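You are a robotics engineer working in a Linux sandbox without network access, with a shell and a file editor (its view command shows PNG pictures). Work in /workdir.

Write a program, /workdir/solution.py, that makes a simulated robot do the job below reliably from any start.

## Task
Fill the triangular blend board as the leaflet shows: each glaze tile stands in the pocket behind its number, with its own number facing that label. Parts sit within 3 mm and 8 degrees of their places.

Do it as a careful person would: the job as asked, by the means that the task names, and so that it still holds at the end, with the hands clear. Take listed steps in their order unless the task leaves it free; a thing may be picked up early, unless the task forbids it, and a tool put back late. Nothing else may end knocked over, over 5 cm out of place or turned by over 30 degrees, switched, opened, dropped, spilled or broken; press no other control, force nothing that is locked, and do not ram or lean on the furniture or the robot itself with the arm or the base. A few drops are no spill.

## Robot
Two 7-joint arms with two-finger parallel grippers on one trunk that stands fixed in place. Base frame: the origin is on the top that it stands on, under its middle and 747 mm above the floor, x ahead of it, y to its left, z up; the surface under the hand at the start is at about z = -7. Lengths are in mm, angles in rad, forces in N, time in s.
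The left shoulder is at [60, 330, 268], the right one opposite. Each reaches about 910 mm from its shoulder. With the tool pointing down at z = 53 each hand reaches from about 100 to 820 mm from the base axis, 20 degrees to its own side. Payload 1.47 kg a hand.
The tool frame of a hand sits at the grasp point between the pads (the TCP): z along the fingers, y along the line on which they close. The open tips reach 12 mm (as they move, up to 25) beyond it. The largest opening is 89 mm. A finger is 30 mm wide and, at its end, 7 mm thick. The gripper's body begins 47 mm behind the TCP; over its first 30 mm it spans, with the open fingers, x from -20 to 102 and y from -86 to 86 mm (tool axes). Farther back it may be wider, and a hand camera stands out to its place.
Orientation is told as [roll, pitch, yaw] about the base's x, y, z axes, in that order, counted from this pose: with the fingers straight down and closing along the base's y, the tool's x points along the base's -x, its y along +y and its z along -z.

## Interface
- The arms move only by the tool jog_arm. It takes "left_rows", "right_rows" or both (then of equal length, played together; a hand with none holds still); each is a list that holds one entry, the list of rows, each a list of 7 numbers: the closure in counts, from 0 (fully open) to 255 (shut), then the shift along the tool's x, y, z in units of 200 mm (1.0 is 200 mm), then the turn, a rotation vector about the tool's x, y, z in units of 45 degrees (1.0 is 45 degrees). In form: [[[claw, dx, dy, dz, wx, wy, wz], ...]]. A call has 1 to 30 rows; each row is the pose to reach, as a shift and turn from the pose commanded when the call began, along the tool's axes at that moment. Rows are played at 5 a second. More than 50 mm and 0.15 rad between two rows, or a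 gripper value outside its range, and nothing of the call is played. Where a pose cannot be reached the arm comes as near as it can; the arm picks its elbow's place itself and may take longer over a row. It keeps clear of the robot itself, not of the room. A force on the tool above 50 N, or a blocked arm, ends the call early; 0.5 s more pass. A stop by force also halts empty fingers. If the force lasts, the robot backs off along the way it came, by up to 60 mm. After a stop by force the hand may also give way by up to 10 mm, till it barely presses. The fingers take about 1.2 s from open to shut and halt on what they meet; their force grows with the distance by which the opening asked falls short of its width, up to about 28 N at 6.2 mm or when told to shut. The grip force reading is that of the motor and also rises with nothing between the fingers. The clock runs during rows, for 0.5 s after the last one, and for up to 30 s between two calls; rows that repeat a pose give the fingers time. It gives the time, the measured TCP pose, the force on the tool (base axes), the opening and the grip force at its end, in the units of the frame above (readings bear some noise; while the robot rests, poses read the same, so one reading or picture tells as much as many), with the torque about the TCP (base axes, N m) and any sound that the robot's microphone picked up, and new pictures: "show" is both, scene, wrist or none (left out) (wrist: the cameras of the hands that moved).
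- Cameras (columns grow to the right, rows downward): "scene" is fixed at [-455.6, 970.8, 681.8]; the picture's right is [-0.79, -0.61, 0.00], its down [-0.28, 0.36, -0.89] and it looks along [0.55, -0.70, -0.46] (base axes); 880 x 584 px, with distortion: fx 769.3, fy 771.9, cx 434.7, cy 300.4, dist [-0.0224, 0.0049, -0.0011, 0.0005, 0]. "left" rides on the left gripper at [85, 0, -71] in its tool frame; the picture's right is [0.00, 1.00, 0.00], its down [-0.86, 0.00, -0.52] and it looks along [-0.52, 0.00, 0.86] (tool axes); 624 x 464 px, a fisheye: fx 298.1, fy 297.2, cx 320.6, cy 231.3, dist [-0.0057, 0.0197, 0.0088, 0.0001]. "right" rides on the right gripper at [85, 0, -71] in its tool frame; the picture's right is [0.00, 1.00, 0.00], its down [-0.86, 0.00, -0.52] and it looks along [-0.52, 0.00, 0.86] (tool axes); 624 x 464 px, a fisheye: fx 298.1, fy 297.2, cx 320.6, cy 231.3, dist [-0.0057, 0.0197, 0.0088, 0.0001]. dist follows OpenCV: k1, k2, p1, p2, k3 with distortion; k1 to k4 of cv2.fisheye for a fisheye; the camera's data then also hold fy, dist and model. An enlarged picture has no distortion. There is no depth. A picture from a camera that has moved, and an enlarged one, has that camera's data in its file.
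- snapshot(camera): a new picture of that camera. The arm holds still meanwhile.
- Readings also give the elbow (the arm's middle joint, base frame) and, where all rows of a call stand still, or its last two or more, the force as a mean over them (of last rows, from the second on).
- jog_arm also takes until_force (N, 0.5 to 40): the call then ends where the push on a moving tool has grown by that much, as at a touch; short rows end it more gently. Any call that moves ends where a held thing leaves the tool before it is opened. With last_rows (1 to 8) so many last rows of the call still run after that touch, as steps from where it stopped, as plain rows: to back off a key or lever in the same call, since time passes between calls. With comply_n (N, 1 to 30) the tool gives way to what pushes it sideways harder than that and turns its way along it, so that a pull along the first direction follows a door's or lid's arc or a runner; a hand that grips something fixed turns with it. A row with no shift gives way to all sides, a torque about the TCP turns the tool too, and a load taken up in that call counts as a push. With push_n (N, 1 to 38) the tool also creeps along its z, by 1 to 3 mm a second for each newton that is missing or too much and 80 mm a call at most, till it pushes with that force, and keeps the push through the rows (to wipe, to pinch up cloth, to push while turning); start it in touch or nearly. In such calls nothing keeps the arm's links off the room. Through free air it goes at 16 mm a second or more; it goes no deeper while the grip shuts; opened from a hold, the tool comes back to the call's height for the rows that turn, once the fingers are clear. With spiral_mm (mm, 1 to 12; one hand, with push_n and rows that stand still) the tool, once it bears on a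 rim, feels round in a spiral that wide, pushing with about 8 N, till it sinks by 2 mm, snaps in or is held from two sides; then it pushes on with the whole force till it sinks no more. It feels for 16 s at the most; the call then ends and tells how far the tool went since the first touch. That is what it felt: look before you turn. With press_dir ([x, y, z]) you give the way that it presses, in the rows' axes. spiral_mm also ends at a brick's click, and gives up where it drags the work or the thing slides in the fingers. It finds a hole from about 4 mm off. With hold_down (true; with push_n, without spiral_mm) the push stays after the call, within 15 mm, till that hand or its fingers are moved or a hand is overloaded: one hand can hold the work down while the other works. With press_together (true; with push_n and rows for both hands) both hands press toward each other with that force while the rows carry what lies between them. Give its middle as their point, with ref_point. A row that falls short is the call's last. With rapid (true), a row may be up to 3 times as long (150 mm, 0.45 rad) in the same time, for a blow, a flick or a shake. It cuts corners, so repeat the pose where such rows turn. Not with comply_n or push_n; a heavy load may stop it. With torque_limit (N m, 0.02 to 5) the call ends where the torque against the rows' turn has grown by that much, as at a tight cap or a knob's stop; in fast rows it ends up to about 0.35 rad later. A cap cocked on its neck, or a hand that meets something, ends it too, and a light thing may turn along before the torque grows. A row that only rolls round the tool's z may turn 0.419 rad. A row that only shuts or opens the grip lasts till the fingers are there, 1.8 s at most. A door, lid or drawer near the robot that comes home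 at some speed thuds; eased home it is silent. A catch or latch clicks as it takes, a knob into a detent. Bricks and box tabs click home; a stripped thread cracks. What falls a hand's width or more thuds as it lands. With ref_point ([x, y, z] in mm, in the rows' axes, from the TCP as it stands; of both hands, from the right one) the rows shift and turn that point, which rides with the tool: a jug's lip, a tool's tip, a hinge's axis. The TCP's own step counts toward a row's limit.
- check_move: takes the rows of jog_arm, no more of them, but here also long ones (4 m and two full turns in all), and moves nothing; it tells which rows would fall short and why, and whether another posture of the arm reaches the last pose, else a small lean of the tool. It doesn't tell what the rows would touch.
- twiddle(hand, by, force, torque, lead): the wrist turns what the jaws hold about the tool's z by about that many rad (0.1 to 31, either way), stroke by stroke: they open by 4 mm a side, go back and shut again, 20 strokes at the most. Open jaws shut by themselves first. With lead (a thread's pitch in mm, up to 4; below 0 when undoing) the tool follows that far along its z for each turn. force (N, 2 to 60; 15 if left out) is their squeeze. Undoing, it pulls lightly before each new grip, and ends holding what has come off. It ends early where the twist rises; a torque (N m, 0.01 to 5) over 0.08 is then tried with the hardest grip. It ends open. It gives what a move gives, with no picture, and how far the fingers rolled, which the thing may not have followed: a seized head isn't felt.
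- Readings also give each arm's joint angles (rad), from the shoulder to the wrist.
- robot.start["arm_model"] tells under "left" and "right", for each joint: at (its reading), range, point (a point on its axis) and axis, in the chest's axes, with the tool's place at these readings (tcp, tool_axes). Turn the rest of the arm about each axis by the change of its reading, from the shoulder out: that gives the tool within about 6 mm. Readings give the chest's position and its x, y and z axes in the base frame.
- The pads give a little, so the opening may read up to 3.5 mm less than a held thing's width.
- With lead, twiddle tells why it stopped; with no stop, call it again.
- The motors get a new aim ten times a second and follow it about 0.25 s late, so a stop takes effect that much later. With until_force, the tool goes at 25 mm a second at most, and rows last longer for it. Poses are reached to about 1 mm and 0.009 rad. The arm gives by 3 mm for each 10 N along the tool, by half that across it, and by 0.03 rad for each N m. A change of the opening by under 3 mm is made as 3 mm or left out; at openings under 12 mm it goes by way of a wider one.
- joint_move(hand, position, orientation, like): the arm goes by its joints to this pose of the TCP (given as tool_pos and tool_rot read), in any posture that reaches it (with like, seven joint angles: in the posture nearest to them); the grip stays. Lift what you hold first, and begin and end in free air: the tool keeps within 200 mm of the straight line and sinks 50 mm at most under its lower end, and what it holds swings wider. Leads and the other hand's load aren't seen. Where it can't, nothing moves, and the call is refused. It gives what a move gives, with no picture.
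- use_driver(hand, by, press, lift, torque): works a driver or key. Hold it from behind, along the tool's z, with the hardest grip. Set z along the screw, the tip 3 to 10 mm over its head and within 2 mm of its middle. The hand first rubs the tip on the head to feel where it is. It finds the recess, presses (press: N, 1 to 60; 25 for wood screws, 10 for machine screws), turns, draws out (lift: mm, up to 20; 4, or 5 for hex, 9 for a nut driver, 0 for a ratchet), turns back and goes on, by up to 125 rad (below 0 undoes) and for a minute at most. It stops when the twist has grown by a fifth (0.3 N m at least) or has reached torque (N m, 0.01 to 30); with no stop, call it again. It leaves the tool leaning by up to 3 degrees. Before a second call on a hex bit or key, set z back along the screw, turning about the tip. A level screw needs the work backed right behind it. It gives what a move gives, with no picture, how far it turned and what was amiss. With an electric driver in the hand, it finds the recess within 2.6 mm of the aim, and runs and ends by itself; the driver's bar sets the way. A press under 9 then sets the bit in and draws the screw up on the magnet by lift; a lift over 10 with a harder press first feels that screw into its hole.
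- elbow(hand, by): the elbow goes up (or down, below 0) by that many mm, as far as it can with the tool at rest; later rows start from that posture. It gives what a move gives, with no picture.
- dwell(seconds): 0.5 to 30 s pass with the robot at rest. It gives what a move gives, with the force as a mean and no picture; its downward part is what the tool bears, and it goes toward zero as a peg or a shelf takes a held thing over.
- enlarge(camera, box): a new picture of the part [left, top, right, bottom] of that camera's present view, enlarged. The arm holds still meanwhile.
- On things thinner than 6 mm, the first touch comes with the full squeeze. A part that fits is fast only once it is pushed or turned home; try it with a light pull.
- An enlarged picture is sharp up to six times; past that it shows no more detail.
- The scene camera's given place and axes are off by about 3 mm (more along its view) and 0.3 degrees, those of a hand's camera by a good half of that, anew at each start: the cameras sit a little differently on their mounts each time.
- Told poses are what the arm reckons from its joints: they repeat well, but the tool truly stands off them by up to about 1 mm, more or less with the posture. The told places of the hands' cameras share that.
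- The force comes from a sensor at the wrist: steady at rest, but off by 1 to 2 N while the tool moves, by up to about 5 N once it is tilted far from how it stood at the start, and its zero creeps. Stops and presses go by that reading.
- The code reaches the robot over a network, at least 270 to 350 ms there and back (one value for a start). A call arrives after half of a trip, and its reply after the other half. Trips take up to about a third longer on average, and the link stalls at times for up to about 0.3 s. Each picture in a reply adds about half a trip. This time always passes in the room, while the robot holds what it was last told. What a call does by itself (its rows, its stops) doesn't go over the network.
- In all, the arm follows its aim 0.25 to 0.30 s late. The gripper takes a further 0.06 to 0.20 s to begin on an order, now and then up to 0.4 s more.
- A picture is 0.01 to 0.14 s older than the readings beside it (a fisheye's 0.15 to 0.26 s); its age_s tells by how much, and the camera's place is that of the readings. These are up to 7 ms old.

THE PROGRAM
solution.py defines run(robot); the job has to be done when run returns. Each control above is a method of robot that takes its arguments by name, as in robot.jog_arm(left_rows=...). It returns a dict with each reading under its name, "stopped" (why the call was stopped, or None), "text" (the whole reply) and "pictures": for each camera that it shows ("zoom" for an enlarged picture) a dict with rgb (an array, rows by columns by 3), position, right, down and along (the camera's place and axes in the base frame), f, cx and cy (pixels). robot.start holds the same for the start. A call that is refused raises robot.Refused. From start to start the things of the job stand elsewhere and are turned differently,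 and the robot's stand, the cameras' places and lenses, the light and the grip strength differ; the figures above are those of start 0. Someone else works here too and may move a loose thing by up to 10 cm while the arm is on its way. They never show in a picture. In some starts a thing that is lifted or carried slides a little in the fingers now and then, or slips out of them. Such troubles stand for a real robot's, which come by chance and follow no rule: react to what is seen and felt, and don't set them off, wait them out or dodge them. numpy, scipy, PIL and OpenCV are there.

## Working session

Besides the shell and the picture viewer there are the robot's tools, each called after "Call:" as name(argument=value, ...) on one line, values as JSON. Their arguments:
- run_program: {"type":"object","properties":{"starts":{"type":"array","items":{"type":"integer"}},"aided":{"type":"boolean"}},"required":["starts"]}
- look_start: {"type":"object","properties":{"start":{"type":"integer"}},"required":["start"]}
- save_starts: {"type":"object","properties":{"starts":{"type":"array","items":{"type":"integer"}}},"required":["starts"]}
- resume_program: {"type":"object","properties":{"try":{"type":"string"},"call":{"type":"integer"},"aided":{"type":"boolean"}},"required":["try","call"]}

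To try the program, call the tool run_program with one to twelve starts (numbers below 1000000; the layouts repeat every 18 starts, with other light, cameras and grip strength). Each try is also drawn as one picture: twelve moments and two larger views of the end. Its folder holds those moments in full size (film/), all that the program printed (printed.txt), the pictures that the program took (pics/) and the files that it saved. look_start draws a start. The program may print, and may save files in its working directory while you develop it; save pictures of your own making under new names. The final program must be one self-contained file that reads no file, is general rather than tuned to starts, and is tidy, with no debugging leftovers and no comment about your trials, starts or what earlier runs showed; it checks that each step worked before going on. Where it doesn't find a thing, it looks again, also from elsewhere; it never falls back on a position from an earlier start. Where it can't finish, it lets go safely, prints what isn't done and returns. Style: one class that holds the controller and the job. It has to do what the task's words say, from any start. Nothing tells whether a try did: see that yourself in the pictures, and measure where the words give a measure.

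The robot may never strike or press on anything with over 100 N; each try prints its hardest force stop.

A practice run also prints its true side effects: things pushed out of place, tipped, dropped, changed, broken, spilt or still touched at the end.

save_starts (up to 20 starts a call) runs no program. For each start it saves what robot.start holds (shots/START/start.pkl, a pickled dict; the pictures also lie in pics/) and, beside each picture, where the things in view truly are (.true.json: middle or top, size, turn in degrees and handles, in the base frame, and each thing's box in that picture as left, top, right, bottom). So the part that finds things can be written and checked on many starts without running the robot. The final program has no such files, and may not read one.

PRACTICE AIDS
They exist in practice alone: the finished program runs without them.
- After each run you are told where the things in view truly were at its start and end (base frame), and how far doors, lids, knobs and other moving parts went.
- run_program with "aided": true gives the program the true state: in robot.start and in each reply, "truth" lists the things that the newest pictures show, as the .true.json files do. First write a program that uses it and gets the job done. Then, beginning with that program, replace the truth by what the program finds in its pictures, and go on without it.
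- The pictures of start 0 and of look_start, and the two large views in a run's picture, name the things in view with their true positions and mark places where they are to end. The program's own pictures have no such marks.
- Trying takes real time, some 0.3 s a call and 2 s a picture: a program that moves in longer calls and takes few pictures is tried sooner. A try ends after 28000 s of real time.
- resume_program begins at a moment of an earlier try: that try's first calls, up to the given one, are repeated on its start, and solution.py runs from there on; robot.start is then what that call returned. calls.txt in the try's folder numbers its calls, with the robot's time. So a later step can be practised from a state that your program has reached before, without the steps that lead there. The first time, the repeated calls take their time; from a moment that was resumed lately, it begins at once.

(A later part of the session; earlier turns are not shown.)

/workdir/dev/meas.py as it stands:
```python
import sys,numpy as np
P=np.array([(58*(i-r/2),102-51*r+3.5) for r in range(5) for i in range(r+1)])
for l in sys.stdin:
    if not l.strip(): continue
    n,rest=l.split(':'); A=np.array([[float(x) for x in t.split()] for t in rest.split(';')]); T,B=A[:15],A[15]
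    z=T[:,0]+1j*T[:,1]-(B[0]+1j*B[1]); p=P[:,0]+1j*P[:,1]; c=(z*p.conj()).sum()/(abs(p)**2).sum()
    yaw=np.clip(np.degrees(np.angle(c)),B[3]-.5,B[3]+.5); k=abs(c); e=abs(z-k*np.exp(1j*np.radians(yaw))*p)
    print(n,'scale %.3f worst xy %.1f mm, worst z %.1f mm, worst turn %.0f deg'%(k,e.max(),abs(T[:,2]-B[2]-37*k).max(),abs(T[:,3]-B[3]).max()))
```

Call:
run_program(starts=[136,137,138,139,140,141,142,143,144], aided=false)

```text
start 136: the program ran to its end; ended at 919 s after 516 calls; force stops 0; side effects: none; picture: runs/036_start136/film.png
truly, at the start (base frame, mm): number one tile middle [339.0, 271.0, 26.0], turned -96.0 degrees; number two tile middle [341.0, -401.0, 26.0], turned -67.0 degrees; number three tile middle [480.0, 240.0, 26.0], turned -93.0 degrees; number four tile middle [115.0, -56.0, 26.0], turned -107.0 degrees; number five tile middle [285.0, 285.0, 27.0], turned -108.0 degrees; number six tile middle [485.0, -119.0, 27.0], turned -94.0 degrees; number seven tile middle [146.0, 206.0, 26.0], turned 139.0 degrees; number eight tile middle [399.0, 274.0, 26.0], turned -77.0 degrees; number nine tile middle [360.0, 345.0, 26.0], turned -78.0 degrees; number ten tile middle [315.0, -285.0, 26.0], turned -88.0 degrees; number eleven tile middle [375.0, -227.0, 27.0], turned 121.0 degrees; number twelve tile middle [318.0, 469.0, 26.0], turned -58.0 degrees; number thirteen tile middle [389.0, 439.0, 26.0], turned -69.0 degrees; number fourteen tile middle [108.0, -213.0, 26.0], turned -104.0 degrees; number fifteen tile middle [252.0, -193.0, 27.0], turned -117.0 degrees; leaflet middle [635.0, -1.0, 129.0], turned -89.0 degrees
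truly, at the end (base frame, mm): number one tile middle [466.0, 33.0, 49.0], turned -94.0 degrees; number two tile middle [415.0, 66.0, 49.0], turned -93.0 degrees; number three tile middle [412.0, 7.0, 49.0], turned -94.0 degrees; number four tile middle [365.0, 99.0, 49.0], turned -94.0 degrees; number five tile middle [361.0, 40.0, 49.0], turned -94.0 degrees; number six tile middle [357.0, -19.0, 49.0], turned -94.0 degrees; number seven tile middle [315.0, 134.0, 49.0], turned -94.0 degrees; number eight tile middle [310.0, 73.0, 49.0], turned -94.0 degrees; number nine tile middle [307.0, 14.0, 48.0], turned -94.0 degrees; number ten tile middle [302.0, -45.0, 48.0], turned -94.0 degrees; number eleven tile middle [264.0, 167.0, 49.0], turned -94.0 degrees; number twelve tile middle [260.0, 106.0, 49.0], turned -94.0 degrees; number thirteen tile middle [256.0, 47.0, 49.0], turned -94.0 degrees; number fourteen tile middle [253.0, -12.0, 49.0], turned -94.0 degrees; number fifteen tile middle [248.0, -72.0, 49.0], turned -94.0 degrees; blend board middle [357.0, 41.0, 11.0], turned -94.0 degrees
All tiles are in their pockets.

start 137: the program ran to its end; ended at 936 s after 535 calls; force stops 0; side effects: none; picture: runs/036_start137/film.png
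truly, at the start (base frame, mm): number one tile middle [318.0, 266.0, 20.0], turned -96.0 degrees; number two tile middle [179.0, -292.0, 20.0], turned -77.0 degrees; number three tile middle [378.0, 287.0, 20.0], turned -74.0 degrees; number four tile middle [213.0, -171.0, 21.0], turned -67.0 degrees; number five tile middle [193.0, 386.0, 21.0], turned -107.0 degrees; number six tile middle [391.0, -169.0, 21.0], turned -53.0 degrees; number seven tile middle [176.0, 227.0, 20.0], turned -84.0 degrees; number eight tile middle [501.0, 315.0, 20.0], turned -75.0 degrees; number nine tile middle [350.0, 340.0, 20.0], turned -134.0 degrees; number ten tile middle [344.0, -238.0, 20.0], turned -122.0 degrees; number eleven tile middle [463.0, -247.0, 21.0], turned -80.0 degrees; number twelve tile middle [139.0, 426.0, 20.0], turned -89.0 degrees; number thirteen tile middle [259.0, 290.0, 20.0], turned -89.0 degrees; number fourteen tile middle [292.0, -169.0, 21.0], turned 90.0 degrees; number fifteen tile middle [341.0, -181.0, 21.0], turned -87.0 degrees; leaflet middle [660.0, -6.0, 126.0], turned -84.0 degrees
truly, at the end (base frame, mm): number one tile middle [483.0, 54.0, 42.0], turned -88.0 degrees; number two tile middle [432.0, 81.0, 42.0], turned -88.0 degrees; number three tile middle [433.0, 24.0, 42.0], turned -88.0 degrees; number four tile middle [379.0, 109.0, 43.0], turned -88.0 degrees; number five tile middle [382.0, 52.0, 43.0], turned -89.0 degrees; number six tile middle [383.0, -7.0, 43.0], turned -89.0 degrees; number seven tile middle [328.0, 137.0, 42.0], turned -89.0 degrees; number eight tile middle [330.0, 79.0, 42.0], turned -89.0 degrees; number nine tile middle [331.0, 21.0, 42.0], turned -88.0 degrees; number ten tile middle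 [333.0, -37.0, 42.0], turned -88.0 degrees; number eleven tile middle [277.0, 165.0, 43.0], turned -88.0 degrees; number twelve tile middle [278.0, 107.0, 42.0], turned -88.0 degrees; number thirteen tile middle [280.0, 49.0, 42.0], turned -89.0 degrees; number fourteen tile middle [281.0, -9.0, 43.0], turned -89.0 degrees; number fifteen tile middle [283.0, -68.0, 43.0], turned -89.0 degrees; blend board middle [378.0, 51.0, 5.0], turned -88.0 degrees
All tiles are in their pockets.

start 138: the program ran to its end; ended at 922 s after 507 calls; force stops 0; side effects: none; picture: runs/036_start138/film.png
truly, at the start (base frame, mm): number one tile middle [326.0, 285.0, 27.0], turned 100.0 degrees; number two tile middle [203.0, -276.0, 27.0], turned -95.0 degrees; number three tile middle [482.0, 246.0, 27.0], turned -116.0 degrees; number four tile middle [129.0, -119.0, 27.0], turned -111.0 degrees; number five tile middle [226.0, 382.0, 28.0], turned -17.0 degrees; number six tile middle [396.0, -134.0, 28.0], turned -82.0 degrees; number seven tile middle [276.0, 298.0, 27.0], turned -80.0 degrees; number eight tile middle [411.0, 314.0, 27.0], turned -112.0 degrees; number nine tile middle [429.0, 372.0, 27.0], turned -94.0 degrees; number ten tile middle [345.0, -229.0, 27.0], turned -90.0 degrees; number eleven tile middle [477.0, -213.0, 28.0], turned 24.0 degrees; number twelve tile middle [156.0, 433.0, 27.0], turned -113.0 degrees; number thirteen tile middle [382.0, 410.0, 27.0], turned -111.0 degrees; number fourteen tile middle [223.0, -211.0, 27.0], turned -71.0 degrees; number fifteen tile middle [397.0, -197.0, 28.0], turned -106.0 degrees; leaflet middle [646.0, 24.0, 129.0], turned -86.0 degrees
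truly, at the end (base frame, mm): number one tile middle [482.0, 49.0, 49.0], turned -91.0 degrees; number two tile middle [431.0, 81.0, 49.0], turned -91.0 degrees; number three tile middle [430.0, 22.0, 49.0], turned -92.0 degrees; number four tile middle [381.0, 110.0, 50.0], turned -92.0 degrees; number five tile middle [380.0, 52.0, 50.0], turned -91.0 degrees; number six tile middle [378.0, -6.0, 50.0], turned -91.0 degrees; number seven tile middle [330.0, 141.0, 49.0], turned -91.0 degrees; number eight tile middle [329.0, 82.0, 49.0], turned -91.0 degrees; number nine tile middle [327.0, 24.0, 49.0], turned -91.0 degrees; number ten tile middle [326.0, -34.0, 49.0], turned -91.0 degrees; number eleven tile middle [280.0, 171.0, 50.0], turned -92.0 degrees; number twelve tile middle [278.0, 114.0, 49.0], turned -91.0 degrees; number thirteen tile middle [277.0, 54.0, 49.0], turned -91.0 degrees; number fourteen tile middle [275.0, -4.0, 50.0], turned -91.0 degrees; number fifteen tile middle [273.0, -62.0, 50.0], turned -91.0 degrees; blend board middle [376.0, 53.0, 12.0], turned -91.0 degrees
All tiles are in their pockets.

start 139: the program ran to its end; ended at 961 s after 537 calls; force stops 0; side effects: none; picture: runs/036_start139/film.png
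truly, at the start (base frame, mm): number one tile middle [293.0, -31.0, 21.0], turned -41.0 degrees; number two tile middle [38.0, -542.0, 21.0], turned -81.0 degrees; number three tile middle [380.0, -67.0, 21.0], turned -87.0 degrees; number four tile middle [207.0, -497.0, 21.0], turned 131.0 degrees; number five tile middle [143.0, 86.0, 21.0], turned -158.0 degrees; number six tile middle [381.0, -475.0, 21.0], turned -69.0 degrees; number seven tile middle [87.0, -42.0, 21.0], turned -110.0 degrees; number eight tile middle [244.0, 11.0, 21.0], turned -85.0 degrees; number nine tile middle [377.0, 52.0, 20.0], turned -96.0 degrees; number ten tile middle [302.0, -551.0, 20.0], turned -108.0 degrees; number eleven tile middle [409.0, -553.0, 21.0], turned 27.0 degrees; number twelve tile middle [68.0, 123.0, 21.0], turned -61.0 degrees; number thirteen tile middle [209.0, 122.0, 21.0], turned -85.0 degrees; number fourteen tile middle [79.0, -482.0, 21.0], turned -131.0 degrees; number fifteen tile middle [337.0, -485.0, 21.0], turned -92.0 degrees; leaflet middle [574.0, -244.0, 136.0], turned -92.0 degrees
truly, at the end (base frame, mm): number one tile middle [395.0, -260.0, 42.0], turned -92.0 degrees; number two tile middle [347.0, -231.0, 42.0], turned -92.0 degrees; number three tile middle [345.0, -286.0, 42.0], turned -92.0 degrees; number four tile middle [300.0, -201.0, 42.0], turned -92.0 degrees; number five tile middle [297.0, -257.0, 42.0], turned -92.0 degrees; number six tile middle [296.0, -312.0, 42.0], turned -92.0 degrees; number seven tile middle [251.0, -173.0, 42.0], turned -92.0 degrees; number eight tile middle [249.0, -228.0, 42.0], turned -92.0 degrees; number nine tile middle [248.0, -283.0, 41.0], turned -92.0 degrees; number ten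 tile middle [246.0, -339.0, 41.0], turned -92.0 degrees; number eleven tile middle [204.0, -143.0, 42.0], turned -92.0 degrees; number twelve tile middle [202.0, -199.0, 42.0], turned -92.0 degrees; number thirteen tile middle [200.0, -254.0, 42.0], turned -92.0 degrees; number fourteen tile middle [199.0, -309.0, 42.0], turned -92.0 degrees; number fifteen tile middle [196.0, -365.0, 42.0], turned -92.0 degrees; blend board middle [294.0, -257.0, 7.0], turned -92.0 degrees
All tiles are in their pockets.

start 140: the program ran to its end; ended at 877 s after 520 calls; force stops 0; side effects: none; picture: runs/036_start140/film.png
truly, at the start (base frame, mm): number one tile middle [358.0, 179.0, 25.0], turned -100.0 degrees; number two tile middle [198.0, -480.0, 25.0], turned -59.0 degrees; number three tile middle [433.0, 140.0, 25.0], turned -80.0 degrees; number four tile middle [135.0, -190.0, 26.0], turned -58.0 degrees; number five tile middle [200.0, 266.0, 26.0], turned -120.0 degrees; number six tile middle [399.0, -257.0, 26.0], turned -85.0 degrees; number seven tile middle [148.0, 114.0, 25.0], turned 82.0 degrees; number eight tile middle [475.0, 193.0, 25.0], turned -70.0 degrees; number nine tile middle [453.0, 246.0, 25.0], turned 83.0 degrees; number ten tile middle [337.0, -280.0, 25.0], turned -124.0 degrees; number eleven tile middle [486.0, -284.0, 26.0], turned -94.0 degrees; number twelve tile middle [389.0, 376.0, 25.0], turned -95.0 degrees; number thirteen tile middle [264.0, 200.0, 25.0], turned -56.0 degrees; number fourteen tile middle [216.0, -300.0, 26.0], turned -9.0 degrees; number fifteen tile middle [421.0, -312.0, 26.0], turned -76.0 degrees; blend board middle [361.0, -63.0, 11.0], turned -92.0 degrees
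truly, at the end (base frame, mm): number one tile middle [464.0, -67.0, 47.0], turned -92.0 degrees; number two tile middle [415.0, -37.0, 47.0], turned -92.0 degrees; number three tile middle [414.0, -94.0, 47.0], turned -92.0 degrees; number four tile middle [367.0, -7.0, 47.0], turned -92.0 degrees; number five tile middle [365.0, -63.0, 47.0], turned -93.0 degrees; number six tile middle [362.0, -120.0, 47.0], turned -92.0 degrees; number seven tile middle [318.0, 24.0, 47.0], turned -92.0 degrees; number eight tile middle [316.0, -33.0, 47.0], turned -92.0 degrees; number nine tile middle [313.0, -90.0, 47.0], turned -92.0 degrees; number ten tile middle [312.0, -147.0, 47.0], turned -92.0 degrees; number eleven tile middle [269.0, 55.0, 48.0], turned -92.0 degrees; number twelve tile middle [267.0, -3.0, 47.0], turned -92.0 degrees; number thirteen tile middle [265.0, -59.0, 47.0], turned -92.0 degrees; number fourteen tile middle [263.0, -116.0, 47.0], turned -92.0 degrees; number fifteen tile middle [260.0, -173.0, 48.0], turned -92.0 degrees; blend board middle [361.0, -63.0, 11.0], turned -92.0 degrees
All tiles are in their pockets.

start 141: the program ran to its end; ended at 942 s after 557 calls; force stops 0; side effects: none; picture: runs/036_start141/film.png
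truly, at the start (base frame, mm): number one tile middle [374.0, 235.0, 27.0], turned -79.0 degrees; number two tile middle [325.0, -327.0, 26.0], turned -162.0 degrees; number three tile middle [324.0, 220.0, 27.0], turned -57.0 degrees; number four tile middle [203.0, -231.0, 27.0], turned -66.0 degrees; number five tile middle [179.0, 284.0, 27.0], turned 79.0 degrees; number six tile middle [476.0, -172.0, 27.0], turned -74.0 degrees; number seven tile middle [181.0, 151.0, 27.0], turned -2.0 degrees; number eight tile middle [491.0, 269.0, 26.0], turned -88.0 degrees; number nine tile middle [249.0, 298.0, 26.0], turned -93.0 degrees; number ten tile middle [428.0, -317.0, 26.0], turned -88.0 degrees; number eleven tile middle [486.0, -237.0, 27.0], turned -77.0 degrees; number twelve tile middle [175.0, 418.0, 27.0], turned -49.0 degrees; number thirteen tile middle [300.0, 371.0, 27.0], turned -92.0 degrees; number fourteen tile middle [202.0, -319.0, 27.0], turned -65.0 degrees; number fifteen tile middle [416.0, -213.0, 27.0], turned -46.0 degrees; blend board middle [391.0, 13.0, 11.0], turned -84.0 degrees
truly, at the end (base frame, mm): number one tile middle [500.0, 24.0, 50.0], turned -84.0 degrees; number two tile middle [444.0, 50.0, 49.0], turned -84.0 degrees; number three tile middle [451.0, -12.0, 50.0], turned -84.0 degrees; number four tile middle [389.0, 74.0, 50.0], turned -84.0 degrees; number five tile middle [395.0, 13.0, 50.0], turned -84.0 degrees; number six tile middle [401.0, -46.0, 50.0], turned -84.0 degrees; number seven tile middle [332.0, 98.0, 50.0], turned -84.0 degrees; number eight tile middle [338.0, 38.0, 49.0], turned -84.0 degrees; number nine tile middle [344.0, -22.0, 49.0], turned -83.0 degrees; number ten tile middle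 [351.0, -83.0, 49.0], turned -84.0 degrees; number eleven tile middle [276.0, 124.0, 50.0], turned -84.0 degrees; number twelve tile middle [283.0, 62.0, 50.0], turned -84.0 degrees; number thirteen tile middle [289.0, 3.0, 50.0], turned -84.0 degrees; number fourteen tile middle [295.0, -58.0, 50.0], turned -84.0 degrees; number fifteen tile middle [301.0, -118.0, 50.0], turned -84.0 degrees; blend board middle [391.0, 13.0, 11.0], turned -84.0 degrees
All tiles are in their pockets.

start 142: the program ran to its end; ended at 775 s after 464 calls; force stops 0; side effects: none; picture: runs/036_start142/film.png
truly, at the start (base frame, mm): number one tile middle [308.0, 476.0, 31.0], turned -158.0 degrees; number two tile middle [138.0, -151.0, 31.0], turned 165.0 degrees; number three tile middle [503.0, 358.0, 31.0], turned -90.0 degrees; number four tile middle [149.0, 80.0, 31.0], turned -45.0 degrees; number five tile middle [153.0, 470.0, 32.0], turned -101.0 degrees; number six tile middle [455.0, 128.0, 32.0], turned -99.0 degrees; number seven tile middle [254.0, 536.0, 31.0], turned -147.0 degrees; number eight tile middle [416.0, 495.0, 31.0], turned -104.0 degrees; number nine tile middle [373.0, 568.0, 31.0], turned -97.0 degrees; number ten tile middle [360.0, -74.0, 31.0], turned -104.0 degrees; number eleven tile middle [506.0, -6.0, 32.0], turned -89.0 degrees; number twelve tile middle [119.0, 585.0, 31.0], turned -121.0 degrees; number thirteen tile middle [266.0, 630.0, 31.0], turned 134.0 degrees; number fourteen tile middle [146.0, -47.0, 31.0], turned -91.0 degrees; number fifteen tile middle [301.0, -9.0, 32.0], turned -80.0 degrees; leaflet middle [639.0, 232.0, 138.0], turned -89.0 degrees
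truly, at the end (base frame, mm): number one tile middle [473.0, 247.0, 55.0], turned -89.0 degrees; number two tile middle [418.0, 277.0, 55.0], turned -89.0 degrees; number three tile middle [419.0, 214.0, 55.0], turned -89.0 degrees; number four tile middle [363.0, 308.0, 55.0], turned -90.0 degrees; number five tile middle [364.0, 246.0, 55.0], turned -89.0 degrees; number six tile middle [364.0, 183.0, 55.0], turned -89.0 degrees; number seven tile middle [308.0, 339.0, 55.0], turned -89.0 degrees; number eight tile middle [308.0, 276.0, 55.0], turned -89.0 degrees; number nine tile middle [309.0, 213.0, 54.0], turned -89.0 degrees; number ten tile middle [310.0, 151.0, 54.0], turned -89.0 degrees; number eleven tile middle [253.0, 369.0, 56.0], turned -89.0 degrees; number twelve tile middle [253.0, 307.0, 55.0], turned -90.0 degrees; number thirteen tile middle [254.0, 244.0, 55.0], turned -89.0 degrees; number fourteen tile middle [255.0, 182.0, 55.0], turned -90.0 degrees; number fifteen tile middle [255.0, 120.0, 56.0], turned -89.0 degrees; blend board middle [360.0, 245.0, 15.0], turned -89.0 degrees
All tiles are in their pockets.

start 143: the program ran to its end; ended at 951 s after 545 calls; force stops 0; side effects: none; picture: runs/036_start143/film.png
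truly, at the start (base frame, mm): number one tile middle [350.0, 225.0, 23.0], turned -127.0 degrees; number two tile middle [365.0, -369.0, 22.0], turned -120.0 degrees; number three tile middle [413.0, 164.0, 23.0], turned -74.0 degrees; number four tile middle [179.0, -276.0, 23.0], turned -83.0 degrees; number five tile middle [173.0, 297.0, 23.0], turned -92.0 degrees; number six tile middle [480.0, -222.0, 23.0], turned -78.0 degrees; number seven tile middle [212.0, 203.0, 23.0], turned -81.0 degrees; number eight tile middle [462.0, 263.0, 22.0], turned -63.0 degrees; number nine tile middle [400.0, 282.0, 22.0], turned -92.0 degrees; number ten tile middle [329.0, -307.0, 22.0], turned -80.0 degrees; number eleven tile middle [414.0, -287.0, 23.0], turned -105.0 degrees; number twelve tile middle [308.0, 398.0, 23.0], turned -68.0 degrees; number thirteen tile middle [308.0, 332.0, 23.0], turned -83.0 degrees; number fourteen tile middle [284.0, -339.0, 23.0], turned -92.0 degrees; number fifteen tile middle [265.0, -251.0, 23.0], turned -116.0 degrees; blend board middle [363.0, -32.0, 7.0], turned -90.0 degrees
truly, at the end (base frame, mm): number one tile middle [473.0, -33.0, 45.0], turned -90.0 degrees; number two tile middle [420.0, -3.0, 45.0], turned -90.0 degrees; number three tile middle [420.0, -63.0, 45.0], turned -90.0 degrees; number four tile middle [366.0, 28.0, 46.0], turned -90.0 degrees; number five tile middle [367.0, -32.0, 46.0], turned -90.0 degrees; number six tile middle [367.0, -92.0, 46.0], turned -90.0 degrees; number seven tile middle [314.0, 57.0, 45.0], turned -90.0 degrees; number eight tile middle [314.0, -3.0, 45.0], turned -90.0 degrees; number nine tile middle [315.0, -63.0, 45.0], turned -90.0 degrees; number ten tile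 middle [314.0, -123.0, 45.0], turned -90.0 degrees; number eleven tile middle [261.0, 88.0, 46.0], turned -90.0 degrees; number twelve tile middle [261.0, 27.0, 45.0], turned -90.0 degrees; number thirteen tile middle [261.0, -33.0, 45.0], turned -90.0 degrees; number fourteen tile middle [261.0, -93.0, 46.0], turned -90.0 degrees; number fifteen tile middle [261.0, -152.0, 46.0], turned -90.0 degrees; blend board middle [363.0, -32.0, 7.0], turned -90.0 degrees
All tiles are in their pockets.

start 144: the program ran to its end; ended at 909 s after 512 calls; force stops 0; side effects: none; picture: runs/036_start144/film.png
truly, at the start (base frame, mm): number one tile middle [321.0, 283.0, 24.0], turned -89.0 degrees; number two tile middle [58.0, -190.0, 24.0], turned -64.0 degrees; number three tile middle [373.0, 230.0, 24.0], turned -72.0 degrees; number four tile middle [148.0, -166.0, 24.0], turned -55.0 degrees; number five tile middle [272.0, 360.0, 24.0], turned -67.0 degrees; number six tile middle [398.0, -157.0, 24.0], turned -109.0 degrees; number seven tile middle [240.0, 308.0, 24.0], turned 70.0 degrees; number eight tile middle [454.0, 270.0, 24.0], turned -118.0 degrees; number nine tile middle [459.0, 346.0, 23.0], turned -179.0 degrees; number ten tile middle [248.0, -212.0, 23.0], turned -75.0 degrees; number eleven tile middle [346.0, -255.0, 24.0], turned -56.0 degrees; number twelve tile middle [309.0, 458.0, 24.0], turned -92.0 degrees; number thirteen tile middle [242.0, 457.0, 24.0], turned -67.0 degrees; number fourteen tile middle [215.0, -307.0, 24.0], turned -84.0 degrees; number fifteen tile middle [336.0, -183.0, 24.0], turned -121.0 degrees; leaflet middle [626.0, 28.0, 121.0], turned -99.0 degrees
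truly, at the end (base frame, mm): number one tile middle [445.0, 36.0, 47.0], turned -96.0 degrees; number two tile middle [395.0, 74.0, 47.0], turned -97.0 degrees; number three tile middle [388.0, 13.0, 47.0], turned -96.0 degrees; number four tile middle [344.0, 109.0, 47.0], turned -96.0 degrees; number five tile middle [338.0, 48.0, 47.0], turned -97.0 degrees; number six tile middle [331.0, -12.0, 47.0], turned -96.0 degrees; number seven tile middle [295.0, 145.0, 47.0], turned -96.0 degrees; number eight tile middle [288.0, 84.0, 47.0], turned -96.0 degrees; number nine tile middle [281.0, 25.0, 47.0], turned -96.0 degrees; number ten tile middle [274.0, -36.0, 47.0], turned -96.0 degrees; number eleven tile middle [244.0, 183.0, 48.0], turned -96.0 degrees; number twelve tile middle [237.0, 121.0, 47.0], turned -96.0 degrees; number thirteen tile middle [231.0, 61.0, 47.0], turned -96.0 degrees; number fourteen tile middle [225.0, 0.0, 47.0], turned -96.0 degrees; number fifteen tile middle [218.0, -60.0, 48.0], turned -96.0 degrees; blend board middle [334.0, 49.0, 8.0], turned -96.0 degrees
All tiles are in their pockets.
```

```bash
cd /workdir/dev && python3 meas.py <<'E'
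136: 466 33 49 -94; 415 66 49 -93; 412 7 49 -94; 365 99 49 -94; 361 40 49 -94; 357 -19 49 -94; 315 134 49 -94; 310 73 49 -94; 307 14 48 -94; 302 -45 48 -94; 264 167 49 -94; 260 106 49 -94; 256 47 49 -94; 253 -12 49 -94; 248 -72 49 -94; 357 41 11 -94
137: 483 54 42 -88; 432 81 42 -88; 433 24 42 -88; 379 109 43 -88; 382 52 43 -89; 383 -7 43 -89; 328 137 42 -89; 330 79 42 -89; 331 21 42 -88; 333 -37 42 -88; 277 165 43 -88; 278 107 42 -88; 280 49 42 -89; 281 -9 43 -89; 283 -68 43 -89; 378 51 5 -88
138: 482 49 49 -91; 431 81 49 -91; 430 22 49 -92; 381 110 50 -92; 380 52 50 -91; 378 -6 50 -91; 330 141 49 -91; 329 82 49 -91; 327 24 49 -91; 326 -34 49 -91; 280 171 50 -92; 278 114 49 -91; 277 54 49 -91; 275 -4 50 -91; 273 -62 50 -91; 376 53 12 -91
139: 395 -260 42 -92; 347 -231 42 -92; 345 -286 42 -92; 300 -201 42 -92; 297 -257 42 -92; 296 -312 42 -92; 251 -173 42 -92; 249 -228 42 -92; 248 -283 41 -92; 246 -339 41 -92; 204 -143 42 -92; 202 -199 42 -92; 200 -254 42 -92; 199 -309 42 -92; 196 -365 42 -92; 294 -257 7 -92
140: 464 -67 47 -92; 415 -37 47 -92; 414 -94 47 -92; 367 -7 47 -92; 365 -63 47 -93; 362 -120 47 -92; 318 24 47 -92; 316 -33 47 -92; 313 -90 47 -92; 312 -147 47 -92; 269 55 48 -92; 267 -3 47 -92; 265 -59 47 -92; 263 -116 47 -92; 260 -173 48 -92; 361 -63 11 -92
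141: 500 24 50 -84; 444 50 49 -84; 451 -12 50 -84; 389 74 50 -84; 395 13 50 -84; 401 -46 50 -84; 332 98 50 -84; 338 38 49 -84; 344 -22 49 -83; 351 -83 49 -84; 276 124 50 -84; 283 62 50 -84; 289 3 50 -84; 295 -58 50 -84; 301 -118 50 -84; 391 13 11 -84
142: 473 247 55 -89; 418 277 55 -89; 419 214 55 -89; 363 308 55 -90; 364 246 55 -89; 364 183 55 -89; 308 339 55 -89; 308 276 55 -89; 309 213 54 -89; 310 151 54 -89; 253 369 56 -89; 253 307 55 -90; 254 244 55 -89; 255 182 55 -90; 255 120 56 -89; 360 245 15 -89
143: 473 -33 45 -90; 420 -3 45 -90; 420 -63 45 -90; 366 28 46 -90; 367 -32 46 -90; 367 -92 46 -90; 314 57 45 -90; 314 -3 45 -90; 315 -63 45 -90; 314 -123 45 -90; 261 88 46 -90; 261 27 45 -90; 261 -33 45 -90; 261 -93 46 -90; 261 -152 46 -90; 363 -32 7 -90
144: 445 36 47 -96; 395 74 47 -97; 388 13 47 -96; 344 109 47 -96; 338 48 47 -97; 331 -12 47 -96; 295 145 47 -96; 288 84 47 -96; 281 25 47 -96; 274 -36 47 -96; 244 183 48 -96; 237 121 47 -96; 231 61 47 -96; 225 0 47 -96; 218 -60 48 -96; 334 49 8 -96
E
cd /workdir; cmp solution.py dev/final_v4.py && echo same; grep -n -i -E '\b(trial|start [0-9]|earlier|debug|todo)\b' solution.py; grep -c '^class ' solution.py; grep -n 'print(' solution.py
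python3 - <<'E'
import ast,re
s=open('/workdir/solution.py').read(); t=ast.parse(s)
names=[n.name for n in ast.walk(t) if isinstance(n,ast.FunctionDef)]+re.findall(r'\b[A-Z][A-Z_]{2,}\b',s)
print('unused:',{n for n in names if len(re.findall(r'\b'+n+r'\b',s))<2})
E
```

```text
136 scale 1.028 worst xy 1.4 mm, worst z 1.0 mm, worst turn 1 deg
137 scale 0.999 worst xy 1.0 mm, worst z 1.0 mm, worst turn 1 deg
138 scale 1.007 worst xy 1.6 mm, worst z 0.7 mm, worst turn 1 deg
139 scale 0.955 worst xy 1.2 mm, worst z 1.3 mm, worst turn 0 deg
140 scale 0.979 worst xy 1.0 mm, worst z 0.8 mm, worst turn 1 deg
141 scale 1.045 worst xy 1.2 mm, worst z 0.7 mm, worst turn 1 deg
142 scale 1.076 worst xy 1.1 mm, worst z 1.2 mm, worst turn 1 deg
143 scale 1.036 worst xy 1.5 mm, worst z 0.7 mm, worst turn 0 deg
144 scale 1.052 worst xy 1.3 mm, worst z 1.1 mm, worst turn 1 deg
same
1
1503:            print("A tile has slipped out of the fingers.")
1581:            print("Stopped early:", reason)
1585:        print(f"Not done: tiles {missing} are not in their pockets." if missing else "All tiles are in their pockets.")
unused: {'MORPH_ELLIPSE', 'INTER_LINEAR', '__init__', 'TM_CCOEFF_NORMED', 'MORPH_TOPHAT', 'BORDER_REPLICATE', 'INTER_AREA'}
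```

View /workdir/runs/035_start135/film.png

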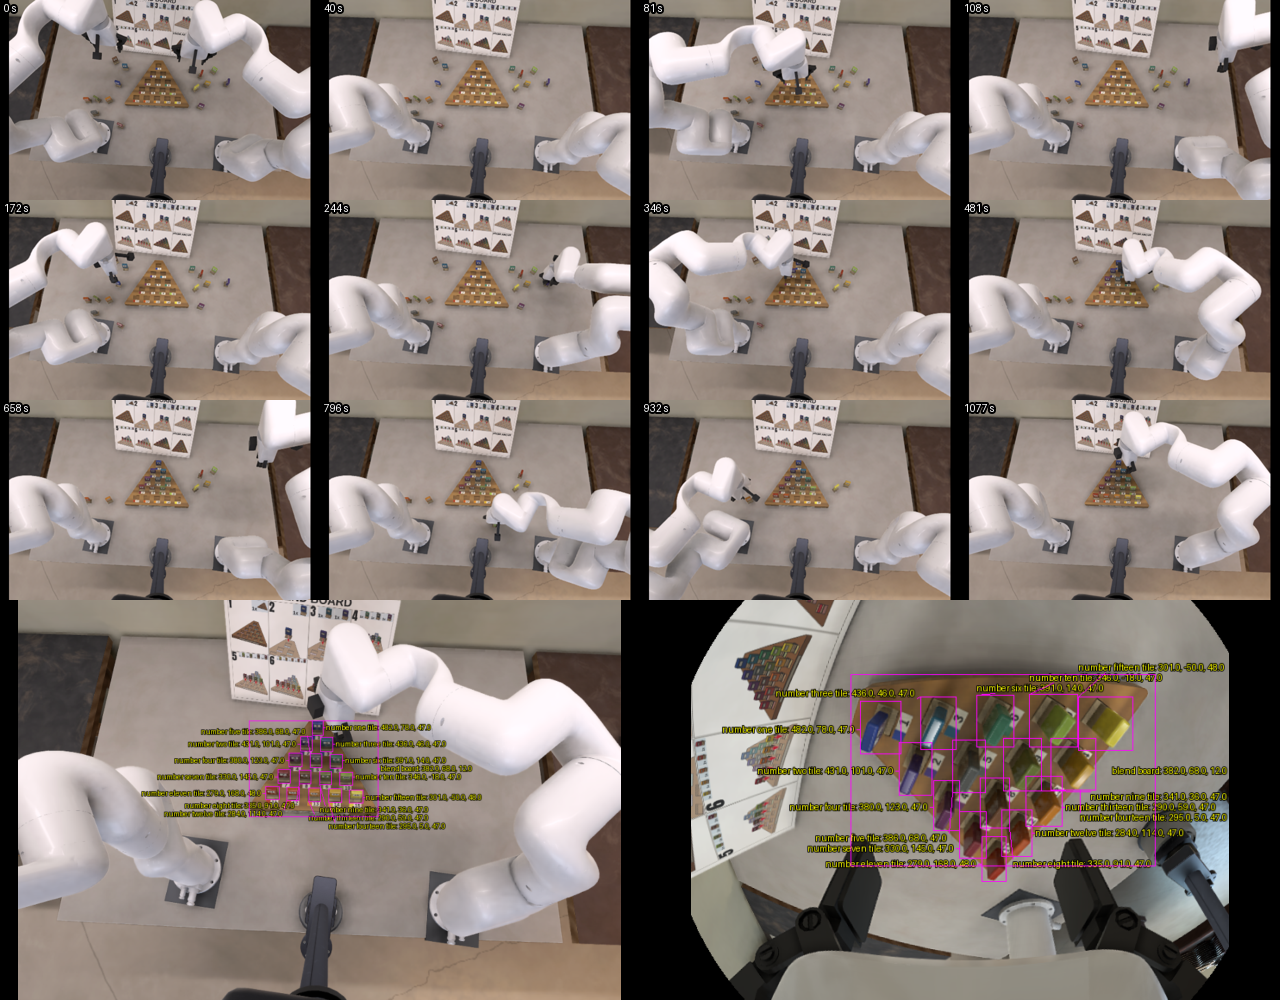

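```bash
cd /workdir && ls runs | sed 's/_start/ /' | awk '{a[$1]=a[$1]" "$2} END{for(k in a) print k":"a[k]}' | sort; ls runs/000_* runs/001_* 2>/dev/null | head -20; for r in runs/00[0-3]_*; do echo "$r $(wc -l < $r/calls.txt) $(head -c 150 $r/printed.txt | tr '\n' ' ')"; done | head -12; grep -L -E 'TRUE|BAD' runs/*/log.txt | head; grep -l -i aided runs/*/*.txt runs/*/*.json 2>/dev/null | head -3
```

```text
002: 1
003: 0
004: 9
005: 13 9
006: 0 13 9
007: 9
008: 1 10 12 16 3 5 6 8
009: 0
010: 0
011: 0
012: 1 13 2 3 7 9
013: 10 11 12 14 15 16 17 21 4 5 6 8
014: 21
015: 21
016: 0 11 13 3 5 9
017: 11 3
018: 11
019: 0 13 5 9
020: 19 20 25 39 40 51
021: 60 62 64 66 68 70 71 83
022: 100 101 102 103 104 105 106 107 108
023: 11
024: 101 11 13 15 17 3 5 9
025: 1 10 11 12 15 3 5 7
026: 7
027: 1 11 15 17 3 5 7 9
028: 109 110 111 112 113 114 115 116 117
029: 117
030: 39 64 83 9
031: 118 119 120 121 122 123 124 125 126
032: 120
033: 0 12 2 4 6 8
034: 0 2 5 9
035: 127 128 129 130 131 132 133 134 135
036: 136 137 138 139 140 141 142 143 144
runs/002_start1  
runs/003_start0 11 time: 1.5 left_tool_pos: [398.3, 433.0, 287.7] left_tool_rot: [0.0, 0.002, 0.003] left_ft_force: [0.0, 0.0, 0.0] left_wrist_torque: [0.01, 0.01, 0.0] 
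runs/005_start13/log.txt
runs/005_start9/log.txt
runs/006_start0/log.txt
runs/006_start13/log.txt
runs/006_start9/log.txt
runs/008_start1/log.txt
runs/008_start10/log.txt
runs/008_start12/log.txt
runs/008_start16/log.txt
runs/008_start3/log.txtbash: runs/002_start1/calls.txt: No such file or directory
head: cannot open 'runs/002_start1/printed.txt' for reading: No such file or directory
```

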